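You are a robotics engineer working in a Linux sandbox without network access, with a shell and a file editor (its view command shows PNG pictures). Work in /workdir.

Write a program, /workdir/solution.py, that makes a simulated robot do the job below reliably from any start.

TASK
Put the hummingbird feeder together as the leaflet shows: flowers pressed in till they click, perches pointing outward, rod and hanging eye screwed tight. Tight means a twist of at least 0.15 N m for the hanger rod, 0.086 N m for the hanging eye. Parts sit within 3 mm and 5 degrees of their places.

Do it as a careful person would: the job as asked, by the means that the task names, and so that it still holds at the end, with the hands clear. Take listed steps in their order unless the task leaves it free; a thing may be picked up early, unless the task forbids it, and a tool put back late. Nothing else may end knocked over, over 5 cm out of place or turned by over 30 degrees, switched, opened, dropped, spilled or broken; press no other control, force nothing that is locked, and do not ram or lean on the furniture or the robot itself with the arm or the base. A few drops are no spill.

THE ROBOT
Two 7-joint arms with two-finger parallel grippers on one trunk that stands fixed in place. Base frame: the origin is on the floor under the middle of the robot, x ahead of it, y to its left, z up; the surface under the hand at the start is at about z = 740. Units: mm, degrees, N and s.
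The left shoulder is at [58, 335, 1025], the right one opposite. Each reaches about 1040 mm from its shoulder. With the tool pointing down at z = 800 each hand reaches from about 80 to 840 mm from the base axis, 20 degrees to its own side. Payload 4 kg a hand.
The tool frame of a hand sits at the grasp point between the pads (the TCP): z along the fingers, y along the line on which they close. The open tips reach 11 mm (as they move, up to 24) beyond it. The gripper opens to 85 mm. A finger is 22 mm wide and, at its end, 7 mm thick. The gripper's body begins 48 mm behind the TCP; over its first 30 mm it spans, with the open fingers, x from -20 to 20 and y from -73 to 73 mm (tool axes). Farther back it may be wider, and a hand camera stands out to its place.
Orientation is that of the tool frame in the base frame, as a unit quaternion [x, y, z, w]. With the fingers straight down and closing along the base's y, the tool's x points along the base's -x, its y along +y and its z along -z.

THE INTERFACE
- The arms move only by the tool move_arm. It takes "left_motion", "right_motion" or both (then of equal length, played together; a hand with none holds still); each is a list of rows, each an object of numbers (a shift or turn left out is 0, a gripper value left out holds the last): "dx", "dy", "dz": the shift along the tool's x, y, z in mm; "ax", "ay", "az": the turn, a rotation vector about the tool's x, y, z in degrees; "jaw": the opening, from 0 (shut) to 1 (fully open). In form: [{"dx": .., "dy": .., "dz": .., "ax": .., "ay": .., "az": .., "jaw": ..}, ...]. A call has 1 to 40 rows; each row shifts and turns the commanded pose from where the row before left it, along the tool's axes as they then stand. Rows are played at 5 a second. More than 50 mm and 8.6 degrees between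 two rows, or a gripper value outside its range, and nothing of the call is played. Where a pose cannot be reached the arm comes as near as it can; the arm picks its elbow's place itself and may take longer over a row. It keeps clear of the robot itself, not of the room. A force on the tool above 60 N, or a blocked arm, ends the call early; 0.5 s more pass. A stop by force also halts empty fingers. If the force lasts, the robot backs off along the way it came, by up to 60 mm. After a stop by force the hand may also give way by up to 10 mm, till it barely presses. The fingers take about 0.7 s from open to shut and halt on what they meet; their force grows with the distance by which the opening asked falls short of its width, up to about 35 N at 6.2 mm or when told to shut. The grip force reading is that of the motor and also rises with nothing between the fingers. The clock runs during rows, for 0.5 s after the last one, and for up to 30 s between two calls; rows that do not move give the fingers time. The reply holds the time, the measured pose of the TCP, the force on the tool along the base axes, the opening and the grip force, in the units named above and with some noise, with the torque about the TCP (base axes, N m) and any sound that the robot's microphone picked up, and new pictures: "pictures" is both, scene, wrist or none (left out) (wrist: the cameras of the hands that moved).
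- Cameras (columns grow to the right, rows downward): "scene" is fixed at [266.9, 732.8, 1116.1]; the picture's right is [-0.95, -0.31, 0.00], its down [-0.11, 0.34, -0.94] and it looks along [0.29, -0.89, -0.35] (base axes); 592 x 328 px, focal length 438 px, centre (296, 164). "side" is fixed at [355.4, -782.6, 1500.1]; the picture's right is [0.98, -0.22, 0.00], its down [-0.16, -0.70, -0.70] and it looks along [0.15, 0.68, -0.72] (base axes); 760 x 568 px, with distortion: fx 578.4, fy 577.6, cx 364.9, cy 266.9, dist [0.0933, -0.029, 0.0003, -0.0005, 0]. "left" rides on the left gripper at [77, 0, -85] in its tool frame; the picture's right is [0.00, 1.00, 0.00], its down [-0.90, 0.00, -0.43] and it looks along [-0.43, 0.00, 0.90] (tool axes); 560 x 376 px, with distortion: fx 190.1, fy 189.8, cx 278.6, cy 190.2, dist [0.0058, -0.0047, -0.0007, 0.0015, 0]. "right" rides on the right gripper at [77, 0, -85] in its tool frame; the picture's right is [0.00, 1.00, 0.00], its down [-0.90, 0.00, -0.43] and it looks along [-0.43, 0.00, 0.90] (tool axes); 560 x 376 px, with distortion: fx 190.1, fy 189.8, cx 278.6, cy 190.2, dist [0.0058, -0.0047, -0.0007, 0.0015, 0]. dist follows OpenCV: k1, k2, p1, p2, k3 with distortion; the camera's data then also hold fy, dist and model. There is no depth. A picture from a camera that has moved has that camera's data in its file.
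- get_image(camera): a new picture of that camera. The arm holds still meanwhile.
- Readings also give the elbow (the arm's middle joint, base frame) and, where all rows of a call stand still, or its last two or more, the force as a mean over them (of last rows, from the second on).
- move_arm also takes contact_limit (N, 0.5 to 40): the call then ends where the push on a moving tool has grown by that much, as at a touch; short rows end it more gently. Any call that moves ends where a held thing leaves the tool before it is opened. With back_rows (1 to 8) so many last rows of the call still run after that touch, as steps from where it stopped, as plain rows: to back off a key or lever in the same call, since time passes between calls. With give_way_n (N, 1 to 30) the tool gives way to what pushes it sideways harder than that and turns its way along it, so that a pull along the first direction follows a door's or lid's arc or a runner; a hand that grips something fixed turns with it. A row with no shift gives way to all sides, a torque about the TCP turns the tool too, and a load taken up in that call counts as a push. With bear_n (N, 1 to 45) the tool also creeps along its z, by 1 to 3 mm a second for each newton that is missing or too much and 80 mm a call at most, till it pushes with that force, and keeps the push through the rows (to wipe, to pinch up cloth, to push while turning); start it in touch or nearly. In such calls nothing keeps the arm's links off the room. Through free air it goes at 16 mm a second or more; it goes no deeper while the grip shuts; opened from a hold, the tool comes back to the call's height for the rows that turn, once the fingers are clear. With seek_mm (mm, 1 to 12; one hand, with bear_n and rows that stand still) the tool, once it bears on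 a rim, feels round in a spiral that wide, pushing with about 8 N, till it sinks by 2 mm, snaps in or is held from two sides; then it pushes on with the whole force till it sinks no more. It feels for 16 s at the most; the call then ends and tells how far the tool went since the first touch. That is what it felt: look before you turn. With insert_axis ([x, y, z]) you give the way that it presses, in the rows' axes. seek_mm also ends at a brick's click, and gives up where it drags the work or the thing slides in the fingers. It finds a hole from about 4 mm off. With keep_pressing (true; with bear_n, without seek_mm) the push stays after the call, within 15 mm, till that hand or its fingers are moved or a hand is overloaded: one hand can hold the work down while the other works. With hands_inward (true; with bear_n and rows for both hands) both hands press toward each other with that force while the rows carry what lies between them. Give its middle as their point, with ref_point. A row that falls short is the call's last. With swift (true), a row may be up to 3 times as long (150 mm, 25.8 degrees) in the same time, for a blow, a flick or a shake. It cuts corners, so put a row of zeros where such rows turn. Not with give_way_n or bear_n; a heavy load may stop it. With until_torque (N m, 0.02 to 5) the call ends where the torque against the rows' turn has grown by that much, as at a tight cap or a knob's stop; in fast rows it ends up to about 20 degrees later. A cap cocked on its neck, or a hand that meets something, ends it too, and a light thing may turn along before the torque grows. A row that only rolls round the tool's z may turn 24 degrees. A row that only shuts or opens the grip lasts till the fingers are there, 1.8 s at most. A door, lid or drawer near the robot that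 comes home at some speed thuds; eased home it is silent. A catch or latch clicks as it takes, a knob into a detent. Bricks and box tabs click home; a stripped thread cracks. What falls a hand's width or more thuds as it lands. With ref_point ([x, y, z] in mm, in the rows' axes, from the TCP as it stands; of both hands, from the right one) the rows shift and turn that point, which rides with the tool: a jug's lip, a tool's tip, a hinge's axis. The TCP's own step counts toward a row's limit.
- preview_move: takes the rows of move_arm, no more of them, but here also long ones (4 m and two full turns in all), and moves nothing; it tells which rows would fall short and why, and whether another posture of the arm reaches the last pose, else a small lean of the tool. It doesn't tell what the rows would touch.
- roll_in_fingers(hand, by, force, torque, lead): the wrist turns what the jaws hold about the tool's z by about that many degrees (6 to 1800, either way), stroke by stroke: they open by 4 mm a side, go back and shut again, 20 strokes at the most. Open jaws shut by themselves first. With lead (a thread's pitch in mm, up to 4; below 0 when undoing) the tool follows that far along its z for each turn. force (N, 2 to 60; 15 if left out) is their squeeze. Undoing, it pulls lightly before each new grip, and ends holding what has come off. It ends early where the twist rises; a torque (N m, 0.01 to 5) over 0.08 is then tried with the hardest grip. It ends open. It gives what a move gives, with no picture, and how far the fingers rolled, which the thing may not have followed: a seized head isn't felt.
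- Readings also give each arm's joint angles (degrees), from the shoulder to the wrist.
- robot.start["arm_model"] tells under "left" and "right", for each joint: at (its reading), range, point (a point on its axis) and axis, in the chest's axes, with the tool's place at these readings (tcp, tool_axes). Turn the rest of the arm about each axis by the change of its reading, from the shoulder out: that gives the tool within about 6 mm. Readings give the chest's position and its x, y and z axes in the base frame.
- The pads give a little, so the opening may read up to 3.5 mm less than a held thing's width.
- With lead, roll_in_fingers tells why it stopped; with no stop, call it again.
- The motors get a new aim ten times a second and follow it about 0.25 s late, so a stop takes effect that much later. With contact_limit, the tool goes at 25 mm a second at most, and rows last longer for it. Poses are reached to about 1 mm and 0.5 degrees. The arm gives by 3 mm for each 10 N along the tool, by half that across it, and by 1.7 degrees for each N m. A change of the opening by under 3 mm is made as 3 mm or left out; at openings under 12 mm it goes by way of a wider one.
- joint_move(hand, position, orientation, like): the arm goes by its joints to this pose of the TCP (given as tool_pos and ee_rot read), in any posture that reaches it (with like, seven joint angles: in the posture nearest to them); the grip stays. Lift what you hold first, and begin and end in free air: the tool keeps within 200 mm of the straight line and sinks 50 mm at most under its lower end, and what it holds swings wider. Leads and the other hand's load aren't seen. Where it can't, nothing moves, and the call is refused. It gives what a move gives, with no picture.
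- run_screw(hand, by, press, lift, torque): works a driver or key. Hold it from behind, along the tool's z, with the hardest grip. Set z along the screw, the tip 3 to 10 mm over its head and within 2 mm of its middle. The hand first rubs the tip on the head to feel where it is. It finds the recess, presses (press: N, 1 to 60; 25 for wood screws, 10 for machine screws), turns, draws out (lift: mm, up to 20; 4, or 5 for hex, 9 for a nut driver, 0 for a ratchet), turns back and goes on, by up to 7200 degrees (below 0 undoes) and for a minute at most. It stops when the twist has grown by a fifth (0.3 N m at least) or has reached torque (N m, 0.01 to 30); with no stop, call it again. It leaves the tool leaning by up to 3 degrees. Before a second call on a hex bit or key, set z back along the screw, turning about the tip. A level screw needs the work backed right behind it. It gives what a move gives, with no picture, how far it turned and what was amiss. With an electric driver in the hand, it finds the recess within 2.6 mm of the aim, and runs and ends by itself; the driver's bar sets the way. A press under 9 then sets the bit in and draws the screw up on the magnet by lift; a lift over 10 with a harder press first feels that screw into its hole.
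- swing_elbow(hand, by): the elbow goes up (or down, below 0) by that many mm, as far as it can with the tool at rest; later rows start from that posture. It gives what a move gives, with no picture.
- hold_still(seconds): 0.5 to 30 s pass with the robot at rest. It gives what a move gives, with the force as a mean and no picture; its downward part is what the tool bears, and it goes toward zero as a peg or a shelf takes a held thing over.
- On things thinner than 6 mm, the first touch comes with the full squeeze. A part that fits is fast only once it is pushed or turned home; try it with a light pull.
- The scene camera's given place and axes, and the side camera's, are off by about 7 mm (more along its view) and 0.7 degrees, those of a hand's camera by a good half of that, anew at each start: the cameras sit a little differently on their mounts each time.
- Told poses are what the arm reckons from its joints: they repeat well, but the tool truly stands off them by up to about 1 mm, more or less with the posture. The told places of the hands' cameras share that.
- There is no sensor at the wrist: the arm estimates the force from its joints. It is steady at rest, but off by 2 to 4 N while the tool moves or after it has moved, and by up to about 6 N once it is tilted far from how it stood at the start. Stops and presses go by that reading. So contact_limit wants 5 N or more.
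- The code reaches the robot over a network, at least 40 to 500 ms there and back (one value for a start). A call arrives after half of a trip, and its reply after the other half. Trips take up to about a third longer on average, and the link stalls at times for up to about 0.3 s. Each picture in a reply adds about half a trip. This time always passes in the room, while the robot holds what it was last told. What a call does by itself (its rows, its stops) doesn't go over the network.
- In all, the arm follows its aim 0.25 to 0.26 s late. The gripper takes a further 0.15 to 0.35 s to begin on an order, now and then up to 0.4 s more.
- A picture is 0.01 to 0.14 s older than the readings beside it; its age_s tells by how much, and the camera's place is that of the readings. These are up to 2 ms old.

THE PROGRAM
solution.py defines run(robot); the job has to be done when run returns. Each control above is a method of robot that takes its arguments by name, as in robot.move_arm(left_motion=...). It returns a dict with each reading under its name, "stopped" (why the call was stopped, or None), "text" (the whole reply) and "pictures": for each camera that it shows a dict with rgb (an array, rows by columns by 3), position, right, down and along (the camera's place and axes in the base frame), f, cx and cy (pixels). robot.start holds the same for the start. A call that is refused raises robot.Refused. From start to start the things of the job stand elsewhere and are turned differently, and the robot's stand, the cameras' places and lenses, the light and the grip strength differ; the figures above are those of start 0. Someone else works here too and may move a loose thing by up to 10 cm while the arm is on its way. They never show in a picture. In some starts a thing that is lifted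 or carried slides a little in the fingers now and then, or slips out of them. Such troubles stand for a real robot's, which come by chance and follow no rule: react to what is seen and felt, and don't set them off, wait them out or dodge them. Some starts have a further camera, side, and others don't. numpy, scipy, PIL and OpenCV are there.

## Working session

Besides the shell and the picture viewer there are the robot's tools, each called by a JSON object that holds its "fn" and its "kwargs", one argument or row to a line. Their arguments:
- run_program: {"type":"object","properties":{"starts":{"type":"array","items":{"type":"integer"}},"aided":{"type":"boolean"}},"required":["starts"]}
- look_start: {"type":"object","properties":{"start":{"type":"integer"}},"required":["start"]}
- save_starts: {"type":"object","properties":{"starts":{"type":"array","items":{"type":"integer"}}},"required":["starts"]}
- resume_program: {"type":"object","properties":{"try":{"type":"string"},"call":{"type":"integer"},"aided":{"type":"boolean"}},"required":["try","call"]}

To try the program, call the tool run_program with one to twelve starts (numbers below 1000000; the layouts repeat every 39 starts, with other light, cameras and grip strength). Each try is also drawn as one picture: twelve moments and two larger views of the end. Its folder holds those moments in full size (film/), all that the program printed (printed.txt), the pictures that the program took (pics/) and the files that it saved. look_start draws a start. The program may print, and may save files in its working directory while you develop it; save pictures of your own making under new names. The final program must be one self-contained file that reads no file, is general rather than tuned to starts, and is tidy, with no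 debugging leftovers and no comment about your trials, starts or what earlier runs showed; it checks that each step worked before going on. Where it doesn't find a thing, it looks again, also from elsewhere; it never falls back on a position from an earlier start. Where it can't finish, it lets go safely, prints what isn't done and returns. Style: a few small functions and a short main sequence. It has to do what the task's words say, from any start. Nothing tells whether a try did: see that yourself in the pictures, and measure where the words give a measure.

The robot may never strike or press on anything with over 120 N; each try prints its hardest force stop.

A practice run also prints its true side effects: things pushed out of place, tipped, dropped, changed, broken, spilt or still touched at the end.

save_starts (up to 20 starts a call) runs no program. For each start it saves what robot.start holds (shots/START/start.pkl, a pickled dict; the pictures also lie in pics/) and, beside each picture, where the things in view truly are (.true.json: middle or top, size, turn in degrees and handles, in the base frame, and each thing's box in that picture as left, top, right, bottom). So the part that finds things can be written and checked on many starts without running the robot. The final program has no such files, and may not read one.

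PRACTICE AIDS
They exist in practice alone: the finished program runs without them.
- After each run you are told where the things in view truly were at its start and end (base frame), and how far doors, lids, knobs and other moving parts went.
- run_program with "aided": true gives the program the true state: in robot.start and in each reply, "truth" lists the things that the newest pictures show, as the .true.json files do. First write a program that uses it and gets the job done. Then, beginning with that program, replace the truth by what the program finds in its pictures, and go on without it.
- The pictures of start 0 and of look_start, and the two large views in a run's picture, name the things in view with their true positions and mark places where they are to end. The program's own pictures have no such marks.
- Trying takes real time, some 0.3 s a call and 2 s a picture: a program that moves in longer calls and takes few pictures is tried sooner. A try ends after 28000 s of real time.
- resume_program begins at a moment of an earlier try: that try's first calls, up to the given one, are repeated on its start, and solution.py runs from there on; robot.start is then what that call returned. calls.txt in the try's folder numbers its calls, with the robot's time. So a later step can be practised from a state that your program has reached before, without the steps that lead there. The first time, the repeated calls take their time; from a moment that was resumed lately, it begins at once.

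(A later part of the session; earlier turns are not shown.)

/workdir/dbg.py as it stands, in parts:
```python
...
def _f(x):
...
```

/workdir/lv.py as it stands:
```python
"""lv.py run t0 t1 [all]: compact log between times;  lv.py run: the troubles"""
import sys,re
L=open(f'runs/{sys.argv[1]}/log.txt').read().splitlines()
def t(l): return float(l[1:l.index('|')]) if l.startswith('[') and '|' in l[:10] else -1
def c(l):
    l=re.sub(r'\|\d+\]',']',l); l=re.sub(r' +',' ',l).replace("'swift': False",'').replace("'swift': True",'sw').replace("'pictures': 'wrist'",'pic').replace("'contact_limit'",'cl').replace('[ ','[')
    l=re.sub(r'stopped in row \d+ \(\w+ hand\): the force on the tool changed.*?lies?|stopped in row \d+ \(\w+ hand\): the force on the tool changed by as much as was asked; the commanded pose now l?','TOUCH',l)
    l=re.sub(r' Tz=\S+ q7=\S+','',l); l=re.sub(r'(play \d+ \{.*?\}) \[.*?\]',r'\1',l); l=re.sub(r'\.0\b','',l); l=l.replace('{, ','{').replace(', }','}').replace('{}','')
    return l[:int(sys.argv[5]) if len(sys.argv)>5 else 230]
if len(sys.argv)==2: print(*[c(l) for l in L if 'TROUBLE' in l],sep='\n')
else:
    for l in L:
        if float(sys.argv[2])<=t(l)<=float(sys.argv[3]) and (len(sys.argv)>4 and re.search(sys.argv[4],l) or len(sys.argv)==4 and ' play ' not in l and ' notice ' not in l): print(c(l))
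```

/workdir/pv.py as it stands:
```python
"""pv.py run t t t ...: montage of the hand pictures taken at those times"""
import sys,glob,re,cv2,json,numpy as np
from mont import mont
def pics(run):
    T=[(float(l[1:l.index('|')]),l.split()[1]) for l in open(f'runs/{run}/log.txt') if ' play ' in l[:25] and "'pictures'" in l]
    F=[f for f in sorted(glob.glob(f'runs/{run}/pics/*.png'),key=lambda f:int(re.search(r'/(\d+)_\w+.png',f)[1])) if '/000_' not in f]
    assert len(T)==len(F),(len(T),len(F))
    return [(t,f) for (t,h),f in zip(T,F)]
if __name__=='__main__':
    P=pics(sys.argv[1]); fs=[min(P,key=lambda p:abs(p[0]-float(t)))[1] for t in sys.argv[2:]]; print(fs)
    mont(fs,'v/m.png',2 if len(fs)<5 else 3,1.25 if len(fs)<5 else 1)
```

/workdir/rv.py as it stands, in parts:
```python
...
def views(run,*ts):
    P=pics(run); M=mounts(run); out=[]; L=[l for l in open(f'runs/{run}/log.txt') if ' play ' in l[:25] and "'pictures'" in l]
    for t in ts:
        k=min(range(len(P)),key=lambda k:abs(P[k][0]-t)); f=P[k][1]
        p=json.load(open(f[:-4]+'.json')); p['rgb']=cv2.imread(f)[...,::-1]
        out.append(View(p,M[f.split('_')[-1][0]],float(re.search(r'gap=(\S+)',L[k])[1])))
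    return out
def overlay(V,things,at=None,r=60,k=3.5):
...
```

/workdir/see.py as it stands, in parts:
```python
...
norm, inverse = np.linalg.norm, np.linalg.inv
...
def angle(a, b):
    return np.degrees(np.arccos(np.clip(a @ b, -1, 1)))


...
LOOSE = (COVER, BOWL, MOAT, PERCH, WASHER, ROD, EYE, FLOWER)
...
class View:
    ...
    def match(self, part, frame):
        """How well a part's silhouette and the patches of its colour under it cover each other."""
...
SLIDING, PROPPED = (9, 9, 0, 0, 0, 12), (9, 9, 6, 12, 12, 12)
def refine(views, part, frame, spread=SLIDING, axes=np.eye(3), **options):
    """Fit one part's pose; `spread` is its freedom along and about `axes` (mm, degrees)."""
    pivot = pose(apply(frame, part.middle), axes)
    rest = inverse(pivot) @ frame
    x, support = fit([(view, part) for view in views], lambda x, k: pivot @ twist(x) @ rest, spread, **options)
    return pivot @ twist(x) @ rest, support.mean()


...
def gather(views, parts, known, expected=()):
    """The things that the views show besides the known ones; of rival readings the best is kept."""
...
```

{"fn": "run_program", "kwargs": {
  "starts": [18,38,25,26,27,28,29,30,31,32,23,21],
  "aided": true
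}}

```text
start 18: the program ran to its end; ended at 619 s after 195 calls; force stops 0; side effects: none; picture: runs/025_start18/film.png
truly, at the start (base frame, mm): nectar bowl middle [456.0, -105.0, 778.0], turned 147.0 degrees; feeder cover middle [672.0, 165.0, 754.0], turned -14.0 degrees; green perch middle [493.0, -493.0, 748.0], turned -117.0 degrees; green perch middle [644.0, -264.0, 748.0], turned 148.0 degrees; green perch middle [634.0, -532.0, 748.0], turned 34.0 degrees; green perch middle [649.0, -443.0, 748.0], turned -16.0 degrees; sealing washer middle [662.0, 350.0, 744.0], turned 153.0 degrees; ant moat middle [743.0, 342.0, 755.0], turned 59.0 degrees; feeder flower middle [551.0, -281.0, 756.0], turned -159.0 degrees; feeder flower middle [635.0, -334.0, 750.0], turned 115.0 degrees; feeder flower middle [691.0, -328.0, 750.0], turned -51.0 degrees; feeder flower middle [567.0, -473.0, 750.0], turned 50.0 degrees; hanger rod middle [587.0, 352.0, 804.0], turned -57.0 degrees; hanging eye middle [672.0, -80.0, 752.0], turned 109.0 degrees
truly, at the end (base frame, mm): nectar bowl middle [456.0, -103.0, 778.0], turned 147.0 degrees; feeder cover middle [456.0, -103.0, 783.0], turned -65.0 degrees; green perch middle [493.0, -493.0, 748.0], turned -117.0 degrees; green perch middle [644.0, -264.0, 748.0], turned 148.0 degrees; green perch middle [634.0, -532.0, 748.0], turned 34.0 degrees; green perch middle [649.0, -443.0, 748.0], turned -16.0 degrees; sealing washer middle [662.0, 350.0, 744.0], turned 153.0 degrees; ant moat middle [743.0, 342.0, 755.0], turned 59.0 degrees; feeder flower middle [568.0, 345.0, 753.0], turned -120.0 degrees; feeder flower middle [500.0, -119.0, 792.0], turned 133.0 degrees; feeder flower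 middle [472.0, -59.0, 792.0], turned 28.0 degrees; feeder flower middle [412.0, -87.0, 792.0], turned 91.0 degrees; hanger rod middle [587.0, 352.0, 804.0], turned -57.0 degrees; hanging eye middle [672.0, -80.0, 752.0], turned 109.0 degrees
Trying again: a part slipped out of the fingers.
Trying again: the fingers missed the flower.
Trying again: a part slipped out of the fingers.
Trying again: found no way to take the flower.
Trying again: found no way to take the flower.
Trying again: found no way to take the flower.
Trying again: found no way to take the flower.
Not done: found no way to take the flower. Parts left: flower, perch, perch, perch, perch, washer, rod, moat, eye

start 38: the program ran to its end; ended at 901 s after 395 calls; force stops 0; side effects: none; picture: runs/025_start38/film.png
truly, at the start (base frame, mm): nectar bowl middle [670.0, 17.0, 778.0], turned -171.0 degrees; feeder cover middle [477.0, 107.0, 754.0], turned 93.0 degrees; green perch middle [597.0, -118.0, 748.0], turned -23.0 degrees; green perch middle [466.0, -127.0, 748.0], turned 49.0 degrees; green perch middle [382.0, -193.0, 748.0], turned -88.0 degrees; green perch middle [619.0, -442.0, 748.0], turned 23.0 degrees; sealing washer middle [458.0, 243.0, 744.0], turned -2.0 degrees; ant moat middle [634.0, 234.0, 755.0], turned -168.0 degrees; feeder flower middle [360.0, -121.0, 750.0], turned -85.0 degrees; feeder flower middle [478.0, -255.0, 748.0], turned -178.0 degrees; feeder flower middle [400.0, -457.0, 750.0], turned -158.0 degrees; feeder flower middle [533.0, -166.0, 750.0], turned 31.0 degrees; hanger rod middle [728.0, 272.0, 804.0], turned -130.0 degrees; hanging eye middle [536.0, -470.0, 752.0], turned 32.0 degrees; feeder leaflet middle [905.0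, -99.0, 873.0], turned -95.0 degrees
truly, at the end (base frame, mm): nectar bowl middle [338.0, 20.0, 778.0], turned 37.0 degrees; feeder cover middle [338.0, 20.0, 783.0], turned -59.0 degrees; green perch middle [238.0, 45.0, 788.0], turned 165.0 degrees; green perch middle [438.0, -5.0, 788.0], turned -12.0 degrees; green perch middle [362.0, 120.0, 788.0], turned 78.0 degrees; green perch middle [313.0, -80.0, 788.0], turned -103.0 degrees; sealing washer middle [338.0, 20.0, 802.0], turned -152.0 degrees; ant moat middle [338.0, 20.0, 911.0], turned 131.0 degrees; feeder flower middle [383.0, 8.0, 792.0], turned 159.0 degrees; feeder flower middle [326.0, -26.0, 792.0], turned 151.0 degrees; feeder flower middle [292.0, 31.0, 792.0], turned 149.0 degrees; feeder flower middle [349.0, 65.0, 792.0], turned -41.0 degrees; hanger rod middle [338.0, 20.0, 870.0], turned -148.0 degrees; hanging eye middle [338.0, 20.0, 947.0], turned 155.0 degrees
Trying again: a part slipped out of the fingers.
Trying again: the fingers missed the perch.
Trying again: a perch does not point outward.
The feeder is put together.

start 25: the program ran to its end; ended at 920 s after 412 calls; force stops 0; side effects: none; picture: runs/025_start25/film.png
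truly, at the start (base frame, mm): nectar bowl middle [620.0, -52.0, 778.0], turned 178.0 degrees; feeder cover middle [469.0, 143.0, 754.0], turned -34.0 degrees; green perch middle [633.0, 74.0, 748.0], turned -75.0 degrees; green perch middle [475.0, -72.0, 748.0], turned 119.0 degrees; green perch middle [791.0, -298.0, 748.0], turned -76.0 degrees; green perch middle [668.0, -447.0, 748.0], turned 19.0 degrees; sealing washer middle [656.0, 152.0, 744.0], turned -179.0 degrees; ant moat middle [575.0, 309.0, 755.0], turned -130.0 degrees; feeder flower middle [773.0, -228.0, 750.0], turned 70.0 degrees; feeder flower middle [664.0, -365.0, 750.0], turned 134.0 degrees; feeder flower middle [443.0, -423.0, 750.0], turned -89.0 degrees; feeder flower middle [615.0, -518.0, 750.0], turned 158.0 degrees; hanger rod middle [689.0, 331.0, 804.0], turned -85.0 degrees; hanging eye middle [650.0, -206.0, 752.0], turned 169.0 degrees
truly, at the end (base frame, mm): nectar bowl middle [361.0, -202.0, 778.0], turned 66.0 degrees; feeder cover middle [361.0, -201.0, 783.0], turned 165.0 degrees; green perch middle [309.0, -112.0, 788.0], turned 120.0 degrees; green perch middle [414.0, -290.0, 788.0], turned -58.0 degrees; green perch middle [449.0, -148.0, 788.0], turned 32.0 degrees; green perch middle [273.0, -254.0, 788.0], turned -147.0 degrees; sealing washer middle [362.0, -201.0, 802.0], turned 29.0 degrees; ant moat middle [361.0, -201.0, 911.0], turned 154.0 degrees; feeder flower middle [337.0, -161.0, 792.0], turned 111.0 degrees; feeder flower middle [320.0, -225.0, 792.0], turned 77.0 degrees; feeder flower middle [401.0, -177.0, 792.0], turned -71.0 degrees; feeder flower middle [385.0, -242.0, 792.0], turned 75.0 degrees; hanger rod middle [361.0, -202.0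, 870.0], turned 173.0 degrees; hanging eye middle [362.0, -202.0, 947.0], turned 143.0 degrees
Trying again: a part slipped out of the fingers.
Trying again: a part slipped out of the fingers.
Trying again: a part slipped out of the fingers.
Trying again: a part slipped out of the fingers.
The feeder is put together.

start 26: the program ran to its end; ended at 615 s after 186 calls; force stops 0; side effects: none; picture: runs/025_start26/film.png
truly, at the start (base frame, mm): nectar bowl middle [559.0, -52.0, 778.0], turned 174.0 degrees; feeder cover middle [487.0, 181.0, 754.0], turned -33.0 degrees; green perch middle [344.0, -455.0, 748.0], turned 77.0 degrees; green perch middle [665.0, -259.0, 748.0], turned -112.0 degrees; green perch middle [589.0, -356.0, 748.0], turned -38.0 degrees; green perch middle [779.0, -452.0, 748.0], turned 71.0 degrees; sealing washer middle [759.0, 413.0, 744.0], turned 80.0 degrees; ant moat middle [846.0, 180.0, 755.0], turned 107.0 degrees; feeder flower middle [576.0, -237.0, 750.0], turned 171.0 degrees; feeder flower middle [401.0, -75.0, 750.0], turned -134.0 degrees; feeder flower middle [395.0, -137.0, 750.0], turned -120.0 degrees; feeder flower middle [489.0, -166.0, 750.0], turned -18.0 degrees; hanger rod middle [776.0, 288.0, 804.0], turned -80.0 degrees; hanging eye middle [605.0, -517.0, 752.0], turned 159.0 degrees; feeder leaflet middle [839.0, -174.0, 873.0], turned -87.0 degrees
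truly, at the end (base frame, mm): nectar bowl middle [551.0, -19.0, 778.0], turned 173.0 degrees; feeder cover middle [552.0, -19.0, 783.0], turned -46.0 degrees; green perch middle [344.0, -455.0, 748.0], turned 77.0 degrees; green perch middle [665.0, -259.0, 748.0], turned -112.0 degrees; green perch middle [589.0, -356.0, 748.0], turned -38.0 degrees; green perch middle [779.0, -452.0, 748.0], turned 71.0 degrees; sealing washer middle [759.0, 413.0, 744.0], turned 80.0 degrees; ant moat middle [846.0, 180.0, 755.0], turned 107.0 degrees; feeder flower middle [551.0, -66.0, 792.0], turned 94.0 degrees; feeder flower middle [504.0, -82.0, 748.0], turned 46.0 degrees; feeder flower middle [553.0, 28.0, 792.0], turned -114.0 degrees; feeder flower middle [505.0, -18.0, 792.0], turned 5.0 degrees; hanger rod middle [776.0, 288.0, 804.0], turned -80.0 degrees; hanging eye middle [605.0, -517.0, 752.0], turned 159.0 degrees
Trying again: a part slipped out of the fingers.
Trying again: a part slipped out of the fingers.
Trying again: found no way to take the flower.
Trying again: the fingers missed the flower.
Trying again: the fingers missed the flower.
Trying again: the fingers missed the flower.
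Trying again: the fingers missed the flower.
Trying again: the fingers missed the flower.
Not done: the fingers missed the flower. Parts left: flower, perch, perch, perch, perch, washer, rod, moat, eye

start 27: the program ran to its end; ended at 1289 s after 444 calls; force stops 0; side effects: none; picture: runs/025_start27/film.png
truly, at the start (base frame, mm): nectar bowl middle [629.0, 8.0, 778.0], turned 116.0 degrees; feeder cover middle [435.0, 247.0, 754.0], turned 64.0 degrees; green perch middle [715.0, -268.0, 748.0], turned 86.0 degrees; green perch middle [563.0, -439.0, 748.0], turned -18.0 degrees; green perch middle [665.0, -138.0, 748.0], turned 33.0 degrees; green perch middle [663.0, -402.0, 748.0], turned -78.0 degrees; sealing washer middle [635.0, 330.0, 744.0], turned -159.0 degrees; ant moat middle [612.0, 481.0, 755.0], turned 110.0 degrees; feeder flower middle [497.0, -33.0, 750.0], turned -101.0 degrees; feeder flower middle [694.0, -343.0, 750.0], turned -160.0 degrees; feeder flower middle [362.0, -120.0, 750.0], turned -107.0 degrees; feeder flower middle [294.0, -187.0, 750.0], turned -139.0 degrees; hanger rod middle [638.0, 390.0, 804.0], turned -57.0 degrees; hanging eye middle [432.0, -3.0, 752.0], turned 74.0 degrees
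truly, at the end (base frame, mm): nectar bowl middle [348.0, 110.0, 778.0], turned 95.0 degrees; feeder cover middle [348.0, 110.0, 783.0], turned -9.0 degrees; green perch middle [288.0, 193.0, 788.0], turned 126.0 degrees; green perch middle [265.0, 50.0, 788.0], turned -144.0 degrees; green perch middle [432.0, 170.0, 788.0], turned 37.0 degrees; green perch middle [409.0, 27.0, 788.0], turned -54.0 degrees; sealing washer middle [348.0, 110.0, 802.0], turned 111.0 degrees; ant moat middle [349.0, 109.0, 911.0], turned 69.0 degrees; feeder flower middle [386.0, 137.0, 792.0], turned -106.0 degrees; feeder flower middle [321.0, 148.0, 792.0], turned -144.0 degrees; feeder flower middle [376.0, 72.0, 792.0], turned 177.0 degrees; feeder flower middle [310.0, 82.0, 792.0], turned -167.0 degrees; hanger rod middle [348.0, 110.0, 870.0], turned -1.0 degrees; hanging eye middle [432.0, -3.0, 752.0], turned 74.0 degrees
Trying again: a part slipped out of the fingers.
Trying again: a part slipped out of the fingers.
Trying again: a part slipped out of the fingers.
Trying again: a part slipped out of the fingers.
Trying again: found no way to take the eye.
Trying again: found no way to take the eye.
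Trying again: found no way to take the eye.
Trying again: found no way to take the eye.
Trying again: found no way to take the eye.
Trying again: found no way to take the eye.
Not done: found no way to take the eye. Parts left: eye

start 28: the program ran to its end; ended at 840 s after 319 calls; force stops 0; side effects: none; picture: runs/025_start28/film.png
truly, at the start (base frame, mm): nectar bowl middle [642.0, -164.0, 778.0], turned -14.0 degrees; feeder cover middle [453.0, 96.0, 754.0], turned -12.0 degrees; green perch middle [497.0, -78.0, 748.0], turned 159.0 degrees; green perch middle [613.0, -354.0, 748.0], turned -167.0 degrees; green perch middle [539.0, -608.0, 748.0], turned -12.0 degrees; green perch middle [671.0, -501.0, 748.0], turned 71.0 degrees; sealing washer middle [518.0, 249.0, 744.0], turned -169.0 degrees; ant moat middle [717.0, 257.0, 755.0], turned 55.0 degrees; feeder flower middle [355.0, -354.0, 750.0], turned 117.0 degrees; feeder flower middle [426.0, -426.0, 750.0], turned 104.0 degrees; feeder flower middle [372.0, -528.0, 750.0], turned -78.0 degrees; feeder flower middle [446.0, -166.0, 750.0], turned -69.0 degrees; hanger rod middle [737.0, 158.0, 804.0], turned -97.0 degrees; hanging eye middle [708.0, -424.0, 752.0], turned -17.0 degrees
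truly, at the end (base frame, mm): nectar bowl middle [599.0, -9.0, 778.0], turned 2.0 degrees; feeder cover middle [598.0, -9.0, 783.0], turned -26.0 degrees; green perch middle [565.0, 89.0, 788.0], turned 109.0 degrees; green perch middle [502.0, -42.0, 788.0], turned -161.0 degrees; green perch middle [653.0, -67.0, 745.0], turned 43.0 degrees; green perch middle [632.0, -105.0, 788.0], turned -70.0 degrees; sealing washer middle [518.0, 249.0, 744.0], turned -169.0 degrees; ant moat middle [717.0, 257.0, 755.0], turned 55.0 degrees; feeder flower middle [583.0, 36.0, 792.0], turned -170.0 degrees; feeder flower middle [554.0, -24.0, 792.0], turned 148.0 degrees; feeder flower middle [614.0, -53.0, 792.0], turned -78.0 degrees; feeder flower middle [643.0, 7.0, 792.0], turned 87.0 degrees; hanger rod middle [737.0, 158.0, 804.0], turned -97.0 degrees; hanging eye middle [708.0, -424.0, 752.0], turned -17.0 degrees
Trying again: a part slipped out of the fingers.
Trying again: a part slipped out of the fingers.
Trying again: the fingers missed the flower.
Trying again: a part slipped out of the fingers.
Trying again: a part slipped out of the fingers.
Trying again: found no way to take the perch.
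Trying again: found no way to take the perch.
Trying again: found no way to take the perch.
Trying again: found no way to take the perch.
Trying again: found no way to take the perch.
Not done: found no way to take the perch. Parts left: perch, washer, rod, moat, eye

start 29: the program ran to its end; ended at 1064 s after 415 calls; force stops 0; side effects: none; picture: runs/025_start29/film.png
truly, at the start (base frame, mm): nectar bowl middle [735.0, -122.0, 778.0], turned 133.0 degrees; feeder cover middle [758.0, 117.0, 754.0], turned 31.0 degrees; green perch middle [455.0, -166.0, 748.0], turned 174.0 degrees; green perch middle [750.0, -355.0, 748.0], turned 101.0 degrees; green perch middle [538.0, -563.0, 748.0], turned 4.0 degrees; green perch middle [704.0, -576.0, 748.0], turned 105.0 degrees; sealing washer middle [507.0, 280.0, 744.0], turned -50.0 degrees; ant moat middle [427.0, 244.0, 755.0], turned -41.0 degrees; feeder flower middle [426.0, -322.0, 750.0], turned -134.0 degrees; feeder flower middle [680.0, -469.0, 750.0], turned 4.0 degrees; feeder flower middle [427.0, -440.0, 750.0], turned 63.0 degrees; feeder flower middle [737.0, -266.0, 750.0], turned -48.0 degrees; hanger rod middle [698.0, 268.0, 804.0], turned -78.0 degrees; hanging eye middle [787.0, -447.0, 752.0], turned 27.0 degrees
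truly, at the end (base frame, mm): nectar bowl middle [601.0, -23.0, 778.0], turned 38.0 degrees; feeder cover middle [601.0, -23.0, 783.0], turned -109.0 degrees; green perch middle [694.0, 22.0, 788.0], turned 28.0 degrees; green perch middle [556.0, 70.0, 788.0], turned 117.0 degrees; green perch middle [508.0, -68.0, 788.0], turned -153.0 degrees; green perch middle [646.0, -116.0, 788.0], turned -63.0 degrees; sealing washer middle [601.0, -23.0, 802.0], turned 146.0 degrees; ant moat middle [600.0, -24.0, 911.0], turned -4.0 degrees; feeder flower middle [581.0, 19.0, 792.0], turned 138.0 degrees; feeder flower middle [621.0, -65.0, 792.0], turned -60.0 degrees; feeder flower middle [643.0, -3.0, 792.0], turned 1.0 degrees; feeder flower middle [558.0, -43.0, 792.0], turned -92.0 degrees; hanger rod middle [601.0, -23.0, 870.0], turned -46.0 degrees; hanging eye middle [600.0, -23.0, 947.0], turned -11.0 degrees
Trying again: a part slipped out of the fingers.
Trying again: a part slipped out of the fingers.
The feeder is put together.

start 30: the program ran to its end; ended at 698 s after 233 calls; force stops 0; side effects: hf flower0 on the floor; picture: runs/025_start30/film.png
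truly, at the start (base frame, mm): nectar bowl middle [624.0, 93.0, 778.0], turned -176.0 degrees; feeder cover middle [370.0, 118.0, 754.0], turned 96.0 degrees; green perch middle [643.0, -434.0, 748.0], turned -3.0 degrees; green perch middle [690.0, -196.0, 748.0], turned -79.0 degrees; green perch middle [683.0, -104.0, 748.0], turned -167.0 degrees; green perch middle [573.0, -217.0, 748.0], turned -49.0 degrees; sealing washer middle [508.0, 173.0, 744.0], turned -77.0 degrees; ant moat middle [689.0, 445.0, 755.0], turned -47.0 degrees; feeder flower middle [514.0, -390.0, 758.0], turned 156.0 degrees; feeder flower middle [659.0, -276.0, 750.0], turned -20.0 degrees; feeder flower middle [392.0, -399.0, 750.0], turned -78.0 degrees; feeder flower middle [386.0, -277.0, 750.0], turned -109.0 degrees; hanger rod middle [534.0, 306.0, 804.0], turned -61.0 degrees; hanging eye middle [612.0, -75.0, 752.0], turned 128.0 degrees; feeder leaflet middle [887.0, 101.0, 873.0], turned -84.0 degrees
truly, at the end (base frame, mm): nectar bowl middle [389.0, -49.0, 778.0], turned 156.0 degrees; feeder cover middle [389.0, -49.0, 783.0], turned 76.0 degrees; green perch middle [643.0, -434.0, 748.0], turned -3.0 degrees; green perch middle [690.0, -196.0, 748.0], turned -79.0 degrees; green perch middle [683.0, -104.0, 748.0], turned -167.0 degrees; green perch middle [573.0, -217.0, 748.0], turned -49.0 degrees; sealing washer middle [508.0, 173.0, 744.0], turned -77.0 degrees; ant moat middle [689.0, 445.0, 755.0], turned -47.0 degrees; feeder flower middle [177.0, -120.0, 10.0], turned 75.0 degrees; feeder flower middle [364.0, -9.0, 792.0], turned 25.0 degrees; feeder flower middle [413.0, -89.0, 792.0], turned -37.0 degrees; feeder flower middle [429.0, -24.0, 792.0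], turned -43.0 degrees; hanger rod middle [534.0, 306.0, 804.0], turned -61.0 degrees; hanging eye middle [612.0, -75.0, 752.0], turned 128.0 degrees
Trying again: a part slipped out of the fingers.
Trying again: a part slipped out of the fingers.
Trying again: found no way to take the flower.
Trying again: found no way to take the flower.
Trying again: found no way to take the flower.
Trying again: found no way to take the flower.
Trying again: found no way to take the flower.
Trying again: found no way to take the flower.
Not done: found no way to take the flower. Parts left: flower, perch, perch, perch, perch, washer, rod, moat, eye

start 31: the program ran to its end; ended at 881 s after 253 calls; force stops 0; side effects: none; picture: runs/025_start31/film.png
truly, at the start (base frame, mm): nectar bowl middle [611.0, -70.0, 778.0], turned 88.0 degrees; feeder cover middle [446.0, 124.0, 754.0], turned -13.0 degrees; green perch middle [880.0, -358.0, 748.0], turned -151.0 degrees; green perch middle [632.0, -288.0, 748.0], turned -143.0 degrees; green perch middle [726.0, -217.0, 748.0], turned 43.0 degrees; green perch middle [442.0, -476.0, 748.0], turned -64.0 degrees; sealing washer middle [495.0, 257.0, 744.0], turned 56.0 degrees; ant moat middle [741.0, 117.0, 755.0], turned -172.0 degrees; feeder flower middle [648.0, -525.0, 750.0], turned -99.0 degrees; feeder flower middle [463.0, -213.0, 750.0], turned -29.0 degrees; feeder flower middle [496.0, -37.0, 750.0], turned -97.0 degrees; feeder flower middle [641.0, -405.0, 750.0], turned -176.0 degrees; hanger rod middle [632.0, 160.0, 804.0], turned -77.0 degrees; hanging eye middle [549.0, -183.0, 752.0], turned 161.0 degrees
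truly, at the end (base frame, mm): nectar bowl middle [352.0, -90.0, 778.0], turned 93.0 degrees; feeder cover middle [352.0, -90.0, 783.0], turned -15.0 degrees; green perch middle [880.0, -358.0, 748.0], turned -151.0 degrees; green perch middle [632.0, -288.0, 748.0], turned -143.0 degrees; green perch middle [726.0, -217.0, 748.0], turned 43.0 degrees; green perch middle [442.0, -476.0, 748.0], turned -64.0 degrees; sealing washer middle [495.0, 257.0, 744.0], turned 56.0 degrees; ant moat middle [741.0, 117.0, 755.0], turned -172.0 degrees; feeder flower middle [375.0, -130.0, 792.0], turned -36.0 degrees; feeder flower middle [374.0, -99.0, 788.0], turned 1.0 degrees; feeder flower middle [392.0, -66.0, 792.0], turned -92.0 degrees; feeder flower middle [328.0, -49.0, 792.0], turned -72.0 degrees; hanger rod middle [632.0, 160.0, 804.0], turned -77.0 degrees; hanging eye middle [549.0, -183.0, 752.0], turned 161.0 degrees
Trying again: a part slipped out of the fingers.
Trying again: found no way to take the flower.
Trying again: found no way to take the flower.
Trying again: found no way to take the flower.
Trying again: found no way to take the flower.
Trying again: found no way to take the flower.
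Trying again: the flower did not go in.
Not done: found no way to take the flower. Parts left: flower, perch, perch, perch, perch, washer, rod, moat, eye

start 32: the program ran to its end; ended at 1152 s after 453 calls; force stops 0; side effects: none; picture: runs/025_start32/film.png
truly, at the start (base frame, mm): nectar bowl middle [630.0, -88.0, 778.0], turned -44.0 degrees; feeder cover middle [566.0, 114.0, 754.0], turned 7.0 degrees; green perch middle [330.0, -160.0, 748.0], turned 158.0 degrees; green perch middle [560.0, -569.0, 748.0], turned 171.0 degrees; green perch middle [646.0, -261.0, 748.0], turned -32.0 degrees; green perch middle [819.0, -226.0, 748.0], turned -40.0 degrees; sealing washer middle [506.0, 262.0, 744.0], turned 8.0 degrees; ant moat middle [427.0, 234.0, 755.0], turned 100.0 degrees; feeder flower middle [375.0, -416.0, 750.0], turned 83.0 degrees; feeder flower middle [778.0, -134.0, 750.0], turned 30.0 degrees; feeder flower middle [757.0, -326.0, 750.0], turned -23.0 degrees; feeder flower middle [472.0, -94.0, 750.0], turned 30.0 degrees; hanger rod middle [768.0, 273.0, 804.0], turned -108.0 degrees; hanging eye middle [409.0, -360.0, 752.0], turned -157.0 degrees
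truly, at the end (base frame, mm): nectar bowl middle [389.0, 43.0, 778.0], turned -71.0 degrees; feeder cover middle [389.0, 44.0, 783.0], turned -42.0 degrees; green perch middle [286.0, 38.0, 788.0], turned -176.0 degrees; green perch middle [384.0, 147.0, 788.0], turned 94.0 degrees; green perch middle [395.0, -60.0, 788.0], turned -85.0 degrees; green perch middle [493.0, 49.0, 788.0], turned 4.0 degrees; sealing washer middle [390.0, 43.0, 802.0], turned -83.0 degrees; ant moat middle [389.0, 43.0, 911.0], turned 25.0 degrees; feeder flower middle [342.0, 41.0, 792.0], turned 85.0 degrees; feeder flower middle [392.0, -3.0, 792.0], turned -43.0 degrees; feeder flower middle [436.0, 46.0, 792.0], turned -23.0 degrees; feeder flower middle [387.0, 91.0, 792.0], turned 178.0 degrees; hanger rod middle [389.0, 43.0, 870.0], turned -158.0 degrees; hanging eye middle [390.0, 44.0, 947.0], turned -109.0 degrees
Trying again: a part slipped out of the fingers.
Trying again: a part slipped out of the fingers.
Trying again: a part slipped out of the fingers.
Trying again: a part slipped out of the fingers.
The feeder is put together.

start 23: the program ran to its end; ended at 775 s after 243 calls; force stops 0; side effects: none; picture: runs/025_start23/film.png
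truly, at the start (base frame, mm): nectar bowl middle [559.0, 49.0, 778.0], turned -179.0 degrees; feeder cover middle [348.0, 149.0, 754.0], turned 105.0 degrees; green perch middle [788.0, -297.0, 748.0], turned 71.0 degrees; green perch middle [575.0, -294.0, 748.0], turned 148.0 degrees; green perch middle [407.0, -229.0, 748.0], turned 154.0 degrees; green perch middle [684.0, -202.0, 748.0], turned 167.0 degrees; sealing washer middle [616.0, 314.0, 744.0], turned 164.0 degrees; ant moat middle [589.0, 460.0, 755.0], turned -85.0 degrees; feeder flower middle [574.0, -397.0, 750.0], turned -67.0 degrees; feeder flower middle [680.0, 171.0, 750.0], turned 50.0 degrees; feeder flower middle [344.0, -349.0, 750.0], turned -176.0 degrees; feeder flower middle [666.0, -383.0, 750.0], turned 94.0 degrees; hanger rod middle [696.0, 441.0, 804.0], turned -112.0 degrees; hanging eye middle [609.0, -173.0, 752.0], turned -27.0 degrees
truly, at the end (base frame, mm): nectar bowl middle [538.0, 40.0, 778.0], turned 173.0 degrees; feeder cover middle [538.0, 40.0, 783.0], turned 95.0 degrees; green perch middle [788.0, -297.0, 748.0], turned 71.0 degrees; green perch middle [575.0, -294.0, 748.0], turned 148.0 degrees; green perch middle [407.0, -229.0, 748.0], turned 154.0 degrees; green perch middle [684.0, -202.0, 748.0], turned 167.0 degrees; sealing washer middle [616.0, 314.0, 744.0], turned 164.0 degrees; ant moat middle [589.0, 460.0, 755.0], turned -85.0 degrees; feeder flower middle [502.0, 70.0, 792.0], turned -25.0 degrees; feeder flower middle [569.0, 76.0, 792.0], turned 35.0 degrees; feeder flower middle [508.0, 4.0, 792.0], turned -125.0 degrees; feeder flower middle [208.0, 223.0, 750.0], turned 42.0 degrees; hanger rod middle [696.0, 441.0, 804.0], turned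 -112.0 degrees; hanging eye middle [609.0, -173.0, 752.0], turned -27.0 degrees
Trying again: the fingers missed the flower.
Trying again: a part slipped out of the fingers.
Trying again: a part slipped out of the fingers.
Trying again: found no way to take the flower.
Trying again: found no way to take the flower.
Trying again: found no way to take the flower.
Trying again: found no way to take the flower.
Trying again: found no way to take the flower.
Not done: found no way to take the flower. Parts left: flower, perch, perch, perch, perch, washer, rod, moat, eye

start 21: the program ran to its end; ended at 1159 s after 468 calls; force stops 0; side effects: none; picture: runs/025_start21/film.png
truly, at the start (base frame, mm): nectar bowl middle [450.0, -61.0, 778.0], turned -160.0 degrees; feeder cover middle [458.0, 153.0, 754.0], turned 2.0 degrees; green perch middle [428.0, -203.0, 748.0], turned -109.0 degrees; green perch middle [778.0, -139.0, 748.0], turned 11.0 degrees; green perch middle [634.0, -321.0, 748.0], turned 33.0 degrees; green perch middle [776.0, -483.0, 748.0], turned 16.0 degrees; sealing washer middle [742.0, 99.0, 744.0], turned -169.0 degrees; ant moat middle [673.0, 301.0, 755.0], turned -93.0 degrees; feeder flower middle [742.0, -329.0, 750.0], turned 162.0 degrees; feeder flower middle [486.0, -353.0, 750.0], turned -89.0 degrees; feeder flower middle [678.0, -521.0, 750.0], turned 70.0 degrees; feeder flower middle [809.0, -319.0, 750.0], turned 152.0 degrees; hanger rod middle [695.0, 235.0, 804.0], turned -127.0 degrees; hanging eye middle [744.0, -211.0, 752.0], turned -154.0 degrees
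truly, at the end (base frame, mm): nectar bowl middle [494.0, -52.0, 778.0], turned 82.0 degrees; feeder cover middle [495.0, -52.0, 783.0], turned -125.0 degrees; green perch middle [476.0, 49.0, 788.0], turned 103.0 degrees; green perch middle [393.0, -71.0, 788.0], turned -168.0 degrees; green perch middle [513.0, -154.0, 788.0], turned -79.0 degrees; green perch middle [597.0, -34.0, 788.0], turned 10.0 degrees; sealing washer middle [495.0, -53.0, 802.0], turned 39.0 degrees; ant moat middle [494.0, -53.0, 911.0], turned -178.0 degrees; feeder flower middle [503.0, -99.0, 792.0], turned -178.0 degrees; feeder flower middle [449.0, -60.0, 792.0], turned 127.0 degrees; feeder flower middle [487.0, -6.0, 792.0], turned -3.0 degrees; feeder flower middle [541.0, -44.0, 792.0], turned 133.0 degrees; hanger rod middle [494.0, -52.0, 870.0], turned 149.0 degrees; hanging eye middle [495.0, -53.0, 947.0], turned 161.0 degrees
Trying again: a part slipped out of the fingers.
Trying again: a part slipped out of the fingers.
Trying again: a part slipped out of the fingers.
Trying again: the fingers missed the flower.
Trying again: a part slipped out of the fingers.
Trying again: a part slipped out of the fingers.
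Trying again: a part slipped out of the fingers.
The feeder is put together.
```

```bash
cd /workdir; for s in 18 26 23 31; do echo "== $s"; python lv.py 025_start$s 0 2000 "DROP|TROUB| plan " 215 | sed 's/ hc[0-9.]*//; s/cost //' | awk '/DROP/{f=1} f' | head -22; done
```

```text
== 18
[153.2] r DROPPED flower
[153.2] r TROUBLE a part slipped out of the fingers
[160.7] r plan 5.9 right flower[491.9 -94.9 779.8] y0 t0 s0.63 w25.4 lean 0 roll 209 -> [501. -118. 782.] t0 seat MID [492. -95. 790.] TRUTH [([491, -95, 790], 138, 0)]
[171] r plan 5.4 right flower[491.9 -94.1 779.8] y-6 t0 s0.74 w25.4 lean 0 roll 215 -> [501. -118. 782.] t0 seat MID [492. -94. 790.] TRUTH [([491, -95, 790], 138, 0)]
[195.2] r plan 2.6 right flower[692.7 -327.9 740. ] y-2 t0 s0.82 w25.4 lean 0 roll 213 -> [472. -59. 782.] t0 seat MID [693. -328. 750.] TRUTH [([691, -328, 750], -51, 0)]
[202.6] r plan 1.6 right flower[692.2 -328. 740. ] y-8 t0 s0.85 w25.4 lean 0 roll 219 -> [472. -59. 782.] t0 seat MID [692. -328. 750.] TRUTH [([691, -328, 750], -51, 0)]
[227.3] r plan 4.8 right flower[553.3 -275.8 746. ] y1 t0 s0.69 w25.4 lean 0 roll 176 -> [442. -147. 782.] t0 seat MID [553. -276. 756.] TRUTH [([551, -281, 756], -159, 50)]
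[234.3] r plan 4 right flower[553.4 -276.4 746. ] y-1 t0 s0.68 w25.4 lean 0 roll 178 -> [442. -147. 782.] t0 seat MID [553. -276. 756.] TRUTH [([551, -281, 756], -159, 50)]
[243.1] r TROUBLE the fingers missed the flower
[250.6] r plan 5.4 right flower[554.1 -277.3 740. ] y-1 t0 s0.72 w25.4 lean 0 roll 287 -> [441. -147. 782.] t0 seat MID [554. -277. 750.] TRUTH [([554, -281, 756], -140, 50)]
[259.6] r plan 7.4 right flower[554.6 -288.5 748.4] y-176 t50 s0.67 w25.4 lean 40 roll 296 -> [441. -147. 782.] t0 seat MID [554. -281. 755.] TRUTH [([554, -281, 756], -140, 50)]
[272.6] r DROPPED flower
[272.6] r TROUBLE a part slipped out of the fingers
[279.4] r plan None
[321.8] r plan None
[321.8] r TROUBLE found no way to take the flower
[341.9] r plan None
[382.3] r plan 22.1 right flower[648.2 -74. 752.7] y52 t90 s0.64 w25.4 lean 31 roll 224 -> [520. 160. 740.] t0 ground MID [656. -80. 753.] TRUTH []
[403.9] r plan None
[403.9] r TROUBLE found no way to take the flower
[432.1] r plan None
[493.7] r plan None
== 26
[163.6] r DROPPED flower
[163.6] r TROUBLE a part slipped out of the fingers
[170.6] r plan 2.2 right flower[576.8 -236.6 740. ] y-1 t0 s0.98 w25.4 lean 0 roll 132 -> [552. 27. 782.] t0 seat MID [577. -237. 750.] TRUTH [([576, -237, 750], 171, 0)]
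[178.9] r plan 1.4 right flower[576.5 -237. 740. ] y-1 t0 s0.91 w25.4 lean 0 roll 132 -> [551. -67. 782.] t0 seat MID [577. -237. 750.] TRUTH [([576, -237, 750], 171, 0)]
[190.6] r DROPPED flower
[190.6] r TROUBLE a part slipped out of the fingers
[196.8] r plan 3.3 right flower[606.2 -119.6 740. ] y-2 t0 s0.85 w25.4 lean 0 roll 223 -> [599. -20. 782.] t0 seat MID [606. -120. 750.] TRUTH [([610, -120, 749], -176, 49)]
[207] r plan 12.2 right flower[618.2 -117.1 742.4] y-72 t50 s0.76 w25.4 lean 21 roll 188 -> [552. -67. 782.] t0 seat MID [611. -119. 749.] TRUTH [([610, -120, 749], -176, 49)]
[232.8] r plan 2.5 right flower[395.6 -137.2 740. ] y-2 t0 s0.87 w25.4 lean 0 roll 272 -> [553. 27. 782.] t0 seat MID [396. -137. 750.] TRUTH [([395, -137, 750], -120, 0)]
[239.4] r plan 1.9 right flower[395.7 -136.7 740. ] y-6 t0 s0.85 w25.4 lean 0 roll 277 -> [553. 27. 782.] t0 seat MID [396. -137. 750.] TRUTH [([395, -137, 750], -120, 0)]
[263.7] r plan None
[322.1] r plan None
[322.1] r TROUBLE found no way to take the flower
[352.5] r plan None
[409.5] r plan 17.8 right flower[501.8 -82.8 740. ] y-1 t0 s0.70 w25.4 lean 10 roll 158 -> [599. -20. 782.] t0 seat MID [502. -83. 750.] TRUTH [([503, -88, 749], 19, 49)]
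[433.5] r plan 15.5 right flower[501.8 -82.8 740. ] y-1 t0 s0.70 w25.4 lean 10 roll 158 -> [599. -20. 782.] t0 seat MID [502. -83. 750.] TRUTH [([503, -88, 749], 19, 49)]
[446.7] r TROUBLE the fingers missed the flower
[454] r plan 17.6 right flower[501.8 -82.8 740. ] y-1 t0 s0.70 w25.4 lean 10 roll 158 -> [599. -20. 782.] t0 seat MID [502. -83. 750.] TRUTH [([509, -89, 749], 45, 49)]
[467.7] r plan 17 right flower[501.8 -82.8 740. ] y-1 t0 s0.70 w25.4 lean 10 roll 158 -> [599. -20. 782.] t0 seat MID [502. -83. 750.] TRUTH [([509, -89, 749], 45, 49)]
[481.1] r TROUBLE the fingers missed the flower
[487.7] r plan 17.6 right flower[501.8 -82.8 740. ] y-1 t0 s0.70 w25.4 lean 10 roll 158 -> [599. -20. 782.] t0 seat MID [502. -83. 750.] TRUTH [([506, -87, 748], 43, 50)]
[500.4] r plan 17 right flower[501.8 -82.8 740. ] y-1 t0 s0.70 w25.4 lean 10 roll 158 -> [599. -20. 782.] t0 seat MID [502. -83. 750.] TRUTH [([506, -87, 748], 43, 50)]
== 23
[208.5] r DROPPED flower
[208.5] r TROUBLE a part slipped out of the fingers
[214.7] r plan 5.1 right flower[561.5 -54.5 740. ] y1 t0 s0.80 w25.4 lean 0 roll 119 -> [568. 74. 782.] t0 seat MID [562. -55. 750.] TRUTH [([561, -55, 750], -40, 180)]
[225.7] r plan 5.4 right flower[344.4 -349.5 740. ] y-4 t0 s0.72 w25.4 lean 10 roll 173 -> [574. 8. 782.] t0 seat MID [344. -349. 750.] TRUTH [([344, -349, 750], -176, 0)]
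[238] r plan 3.8 right flower[343.9 -349.6 740. ] y-1 t0 s0.84 w25.4 lean 10 roll 179 -> [507. 3. 782.] t0 seat MID [344. -350. 750.] TRUTH [([344, -349, 750], -176, 0)]
[262.1] r plan 6.1 left flower[709. 247.9 740. ] y3 t0 s0.88 w25.4 lean 0 roll 20 -> [568. 75. 782.] t0 seat MID [709. 248. 750.] TRUTH [([713, 254, 749], 41, 49)]
[273.6] l plan 9.7 left flower[713.4 261. 742.4] y-20 t50 s0.76 w25.4 lean 40 roll 96 -> [568. 75. 782.] t0 seat MID [711. 254. 749.] TRUTH [([713, 254, 749], 41, 49)]
[298.6] l plan 36.4 right flower[561.7 -56.1 759.8] y7 t180 s0.80 w25.4 lean 60 roll 92 -> [315. 89. 753.] t90 ground MID [562. -56. 750.] TRUTH [([561, -55, 750], -40, 180)]
[315.2] r plan None
[362.1] r plan 36.4 right flower[561.3 -56.1 759.8] y3 t180 s0.80 w25.4 lean 60 roll 96 -> [315. 89. 753.] t90 ground MID [561. -56. 750.] TRUTH [([561, -55, 750], -40, 180)]
[396.8] r DROPPED flower
[396.8] r TROUBLE a part slipped out of the fingers
[402.9] r plan None
[443.9] r plan None
[443.9] r TROUBLE found no way to take the flower
[471.1] r plan None
[511.3] r plan None
[511.3] r TROUBLE found no way to take the flower
[530.2] r plan None
[568.7] r plan None
[568.7] r TROUBLE found no way to take the flower
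[587.8] r plan None
== 31
[155.6] r DROPPED flower
[155.6] r TROUBLE a part slipped out of the fingers
[161.2] r plan 3.8 right flower[641.5 -404.6 740. ] y-13 t0 s0.92 w25.4 lean 0 roll 186 -> [326. -39. 782.] t0 seat MID [642. -405. 750.] TRUTH [([641, -405, 750], -176, 0)]
[169.1] r plan 1.6 right flower[641.3 -404.2 740. ] y-4 t0 s0.85 w25.4 lean 0 roll 187 -> [326. -39. 782.] t0 seat MID [641. -404. 750.] TRUTH [([641, -405, 750], -176, 0)]
[194.1] r plan 4 right flower[648.1 -524.9 740. ] y-1 t0 s0.75 w25.4 lean 0 roll 133 -> [372. -121. 782.] t0 seat MID [648. -525. 750.] TRUTH [([648, -525, 750], -99, 0)]
[201.3] r plan 1.4 right flower[648.3 -524.9 740. ] y-3 t0 s0.81 w25.4 lean 0 roll 135 -> [372. -121. 782.] t0 seat MID [648. -525. 750.] TRUTH [([648, -525, 750], -99, 0)]
[222.3] r plan None
[259.1] r plan None
[259.1] r TROUBLE found no way to take the flower
[294.3] r plan None
[349.1] r plan None
[349.1] r TROUBLE found no way to take the flower
[384.2] r plan None
[439.2] r plan None
[439.2] r TROUBLE found no way to take the flower
[473.1] r plan None
[528] r plan None
[528] r TROUBLE found no way to take the flower
[564.9] r plan None
[622.5] r plan None
[622.5] r TROUBLE found no way to take the flower
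[657.6] r plan None
```

```bash
cd /workdir; cat > t17.py <<'E'
from rv import *
from rv import _f
import sys,see
run=sys.argv[1]; t=float(sys.argv[2]); at=np.array(eval(sys.argv[3]),float); part={p.name:p for p in LOOSE}[sys.argv[4]]
P=[p[0] for p in pics(run) if p[0]<=t][-3:]; V=views(run,*P[::-1])
K=[]
if len(sys.argv)>5: K=eval(sys.argv[5])
c0=see.confirm; R=[]
def conf(views,guess,spread=SLIDING):
    r=c0(views,guess,spread)
    if norm(r.middle-at)<25 and r.part is part:
        R.append(r); print(_f(guess),'->',_f(r),'P' if spread is PROPPED else '',[round(v.match(part,r.frame),2) for v in V],[round(refine([v],part,r.frame,(1e-3,0,0,0,0,0),spans=[1.5])[1],2) for v in V])
    return r
see.confirm=conf
T=[x for x in gather(V,[part],K) if norm(x.middle-at)<30]; print(_f(T))
R=sorted(R,key=lambda r:-r.score); alt=[r for r in R if T and angle(r.frame[:3,2],T[0].frame[:3,2])>20][:1]
cv2.imwrite('v/m.png',np.vstack([overlay(V,T,at,r=40,k=5),overlay(V,alt,at,r=40,k=5)]))
E
python t17.py 025_start18 234.3 "(551,-281,756)" flower "[Thing(RACK,pose((546.6,-331,740),rot('z',90)))]"
```

```text
flower[ 553.9 -277.6  746. ] y0 t0 s0.85 -> flower[ 553.5 -276.3  746. ] y-2 t0 s0.65  [np.float64(0.73), np.float64(0.53), np.float64(0.75)] [np.float64(0.78), np.float64(0.43), np.float64(0.88)]
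flower[ 541.5 -275.9  748.4] y80 t50 s0.81 -> flower[ 541.8 -281.1  748.4] y110 t50 s0.57  [np.float64(0.71), np.float64(0.55), np.float64(0.72)] [np.float64(0.78), np.float64(0.29), np.float64(0.68)]
flower[ 551.5 -278.3  740. ] y0 t0 s0.80 -> flower[ 552.5 -277.7  740. ] y-5 t0 s0.60  [np.float64(0.71), np.float64(0.57), np.float64(0.72)] [np.float64(0.86), np.float64(0.28), np.float64(0.58)]
flower[ 540.  -280.3  742.4] y100 t50 s0.76 -> flower[ 540.6 -282.2  742.4] y113 t50 s0.43  [np.float64(0.67), np.float64(0.49), np.float64(0.6)] [np.float64(0.82), np.float64(0.27), np.float64(0.24)]
flower[ 551.  -278.3  765.8] y0 t180 s0.75 -> flower[ 551.1 -277.5  765.8] y-4 t180 s0.40  [np.float64(0.67), np.float64(0.48), np.float64(0.56)] [np.float64(0.9), np.float64(0.21), np.float64(0.16)]
flower[ 549.6 -278.7  759.8] y0 t180 s0.71 -> flower[ 549.6 -278.   759.8] y6 t180 s0.26  [np.float64(0.64), np.float64(0.3), np.float64(0.41)] [np.float64(0.8), np.float64(0.03), np.float64(0.08)]
flower[ 553.5 -276.3  746. ] y-2 t0 s0.65 -> flower[ 554.9 -279.8  745. ] y-0 t13 s0.57 P [np.float64(0.73), np.float64(0.57), np.float64(0.77)] [np.float64(0.85), np.float64(0.38), np.float64(0.96)]
flower[ 552.5 -277.7  740. ] y-5 t0 s0.60 -> flower[ 550.5 -288.1  750.2] y-5 t49 s0.63 P [np.float64(0.71), np.float64(0.66), np.float64(0.76)] [np.float64(1.0), np.float64(1.0), np.float64(0.96)]
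flower[ 541.8 -281.1  748.4] y110 t50 s0.57 -> flower[ 550.5 -288.2  750.4] y136 t50 s0.63 P [np.float64(0.71), np.float64(0.66), np.float64(0.76)] [np.float64(1.0), np.float64(0.99), np.float64(0.91)]
flower[ 551.8 -293.1  758.7] y180 t90 s0.72 -> flower[ 552.4 -292.5  758.7] y178 t90 s0.46  [np.float64(0.47), np.float64(0.63), np.float64(0.69)] [np.float64(0.4), np.float64(0.47), np.float64(0.58)]
flower[ 547.6 -286.7  748.4] y160 t50 s0.72 -> flower[ 549.1 -287.7  748.4] y161 t50 s0.62  [np.float64(0.69), np.float64(0.62), np.float64(0.76)] [np.float64(0.97), np.float64(0.69), np.float64(0.72)]
flower[ 549.4 -289.   752.7] y180 t90 s0.72 -> flower[ 551.2 -291.7  752.7] y-179 t90 s0.38  [np.float64(0.44), np.float64(0.57), np.float64(0.58)] [np.float64(0.39), np.float64(0.41), np.float64(0.31)]
flower[ 552.6 -280.1  746. ] y0 t0 s0.69 -> flower[ 553.5 -276.2  746. ] y0 t0 s0.65  [np.float64(0.72), np.float64(0.53), np.float64(0.76)] [np.float64(0.75), np.float64(0.41), np.float64(0.91)]
flower[ 545.2 -282.6  742.4] y160 t50 s0.68 -> flower[ 544.6 -286.8  742.4] y143 t50 s0.45  [np.float64(0.66), np.float64(0.43), np.float64(0.62)] [np.float64(0.85), np.float64(0.12), np.float64(0.17)]
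flower[ 550.3 -276.1  740. ] y0 t0 s0.68 -> flower[ 552.4 -277.6  740. ] y10 t0 s0.60  [np.float64(0.71), np.float64(0.57), np.float64(0.71)] [np.float64(0.84), np.float64(0.27), np.float64(0.52)]
flower[ 553.5 -276.2  746. ] y0 t0 s0.65 -> flower[ 550.5 -288.1  750.2] y-4 t49 s0.63 P [np.float64(0.71), np.float64(0.66), np.float64(0.76)] [np.float64(1.0), np.float64(1.0), np.float64(0.91)]
flower[ 549.1 -287.7  748.4] y161 t50 s0.62 -> flower[ 550.7 -288.2  750.4] y166 t50 s0.63 P [np.float64(0.71), np.float64(0.66), np.float64(0.76)] [np.float64(1.0), np.float64(0.97), np.float64(0.96)]
flower[ 552.4 -277.6  740. ] y10 t0 s0.60 -> flower[ 550.6 -288.1  750.2] y11 t49 s0.64 P [np.float64(0.71), np.float64(0.66), np.float64(0.76)] [np.float64(1.0), np.float64(0.99), np.float64(0.93)]
flower[ 545.8 -286.5  748.4] y140 t50 s0.80 -> flower[ 549.  -287.7  748.4] y161 t50 s0.62  [np.float64(0.69), np.float64(0.62), np.float64(0.76)] [np.float64(0.97), np.float64(0.67), np.float64(0.72)]
flower[ 553.7 -275.3  746. ] y0 t0 s0.80 -> flower[ 553.4 -276.2  746. ] y0 t0 s0.65  [np.float64(0.72), np.float64(0.53), np.float64(0.76)] [np.float64(0.76), np.float64(0.41), np.float64(0.94)]
flower[ 557.  -292.9  742.4] y-160 t50 s0.76 -> flower[ 560.9 -287.3  742.4] y-137 t50 s0.40  [np.float64(0.58), np.float64(0.29), np.float64(0.68)] [np.float64(0.6), np.float64(0.24), np.float64(0.33)]
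flower[ 553.2 -279.7  740. ] y0 t0 s0.76 -> flower[ 552.5 -277.7  740. ] y7 t0 s0.60  [np.float64(0.71), np.float64(0.57), np.float64(0.72)] [np.float64(0.81), np.float64(0.31), np.float64(0.66)]
flower[ 558.5 -263.1  758.7] y-20 t90 s0.74 -> flower[ 559.  -265.4  758.7] y-26 t90 s0.40  [np.float64(0.52), np.float64(0.54), np.float64(0.69)] [np.float64(0.5), np.float64(0.33), np.float64(0.63)]
flower[ 552.8 -283.2  765.8] y0 t180 s0.72 -> flower[ 551.1 -277.6  765.8] y6 t180 s0.41  [np.float64(0.68), np.float64(0.48), np.float64(0.56)] [np.float64(0.92), np.float64(0.23), np.float64(0.19)]
flower[ 553.4 -276.2  746. ] y0 t0 s0.65 -> flower[ 549.  -284.4  744.9] y-3 t29 s0.56 P [np.float64(0.74), np.float64(0.63), np.float64(0.75)] [np.float64(0.79), np.float64(0.51), np.float64(0.91)]
flower[ 549.  -287.7  748.4] y161 t50 s0.62 -> flower[ 550.6 -288.2  750.3] y167 t50 s0.63 P [np.float64(0.71), np.float64(0.66), np.float64(0.75)] [np.float64(1.0), np.float64(0.99), np.float64(0.93)]
flower[ 552.5 -277.7  740. ] y7 t0 s0.60 -> flower[ 550.6 -288.2  750.3] y3 t50 s0.63 P [np.float64(0.71), np.float64(0.66), np.float64(0.76)] [np.float64(1.0), np.float64(0.99), np.float64(0.93)]
[flower[ 553.5 -276.3  746. ] y-2 t0 s0.65]
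```

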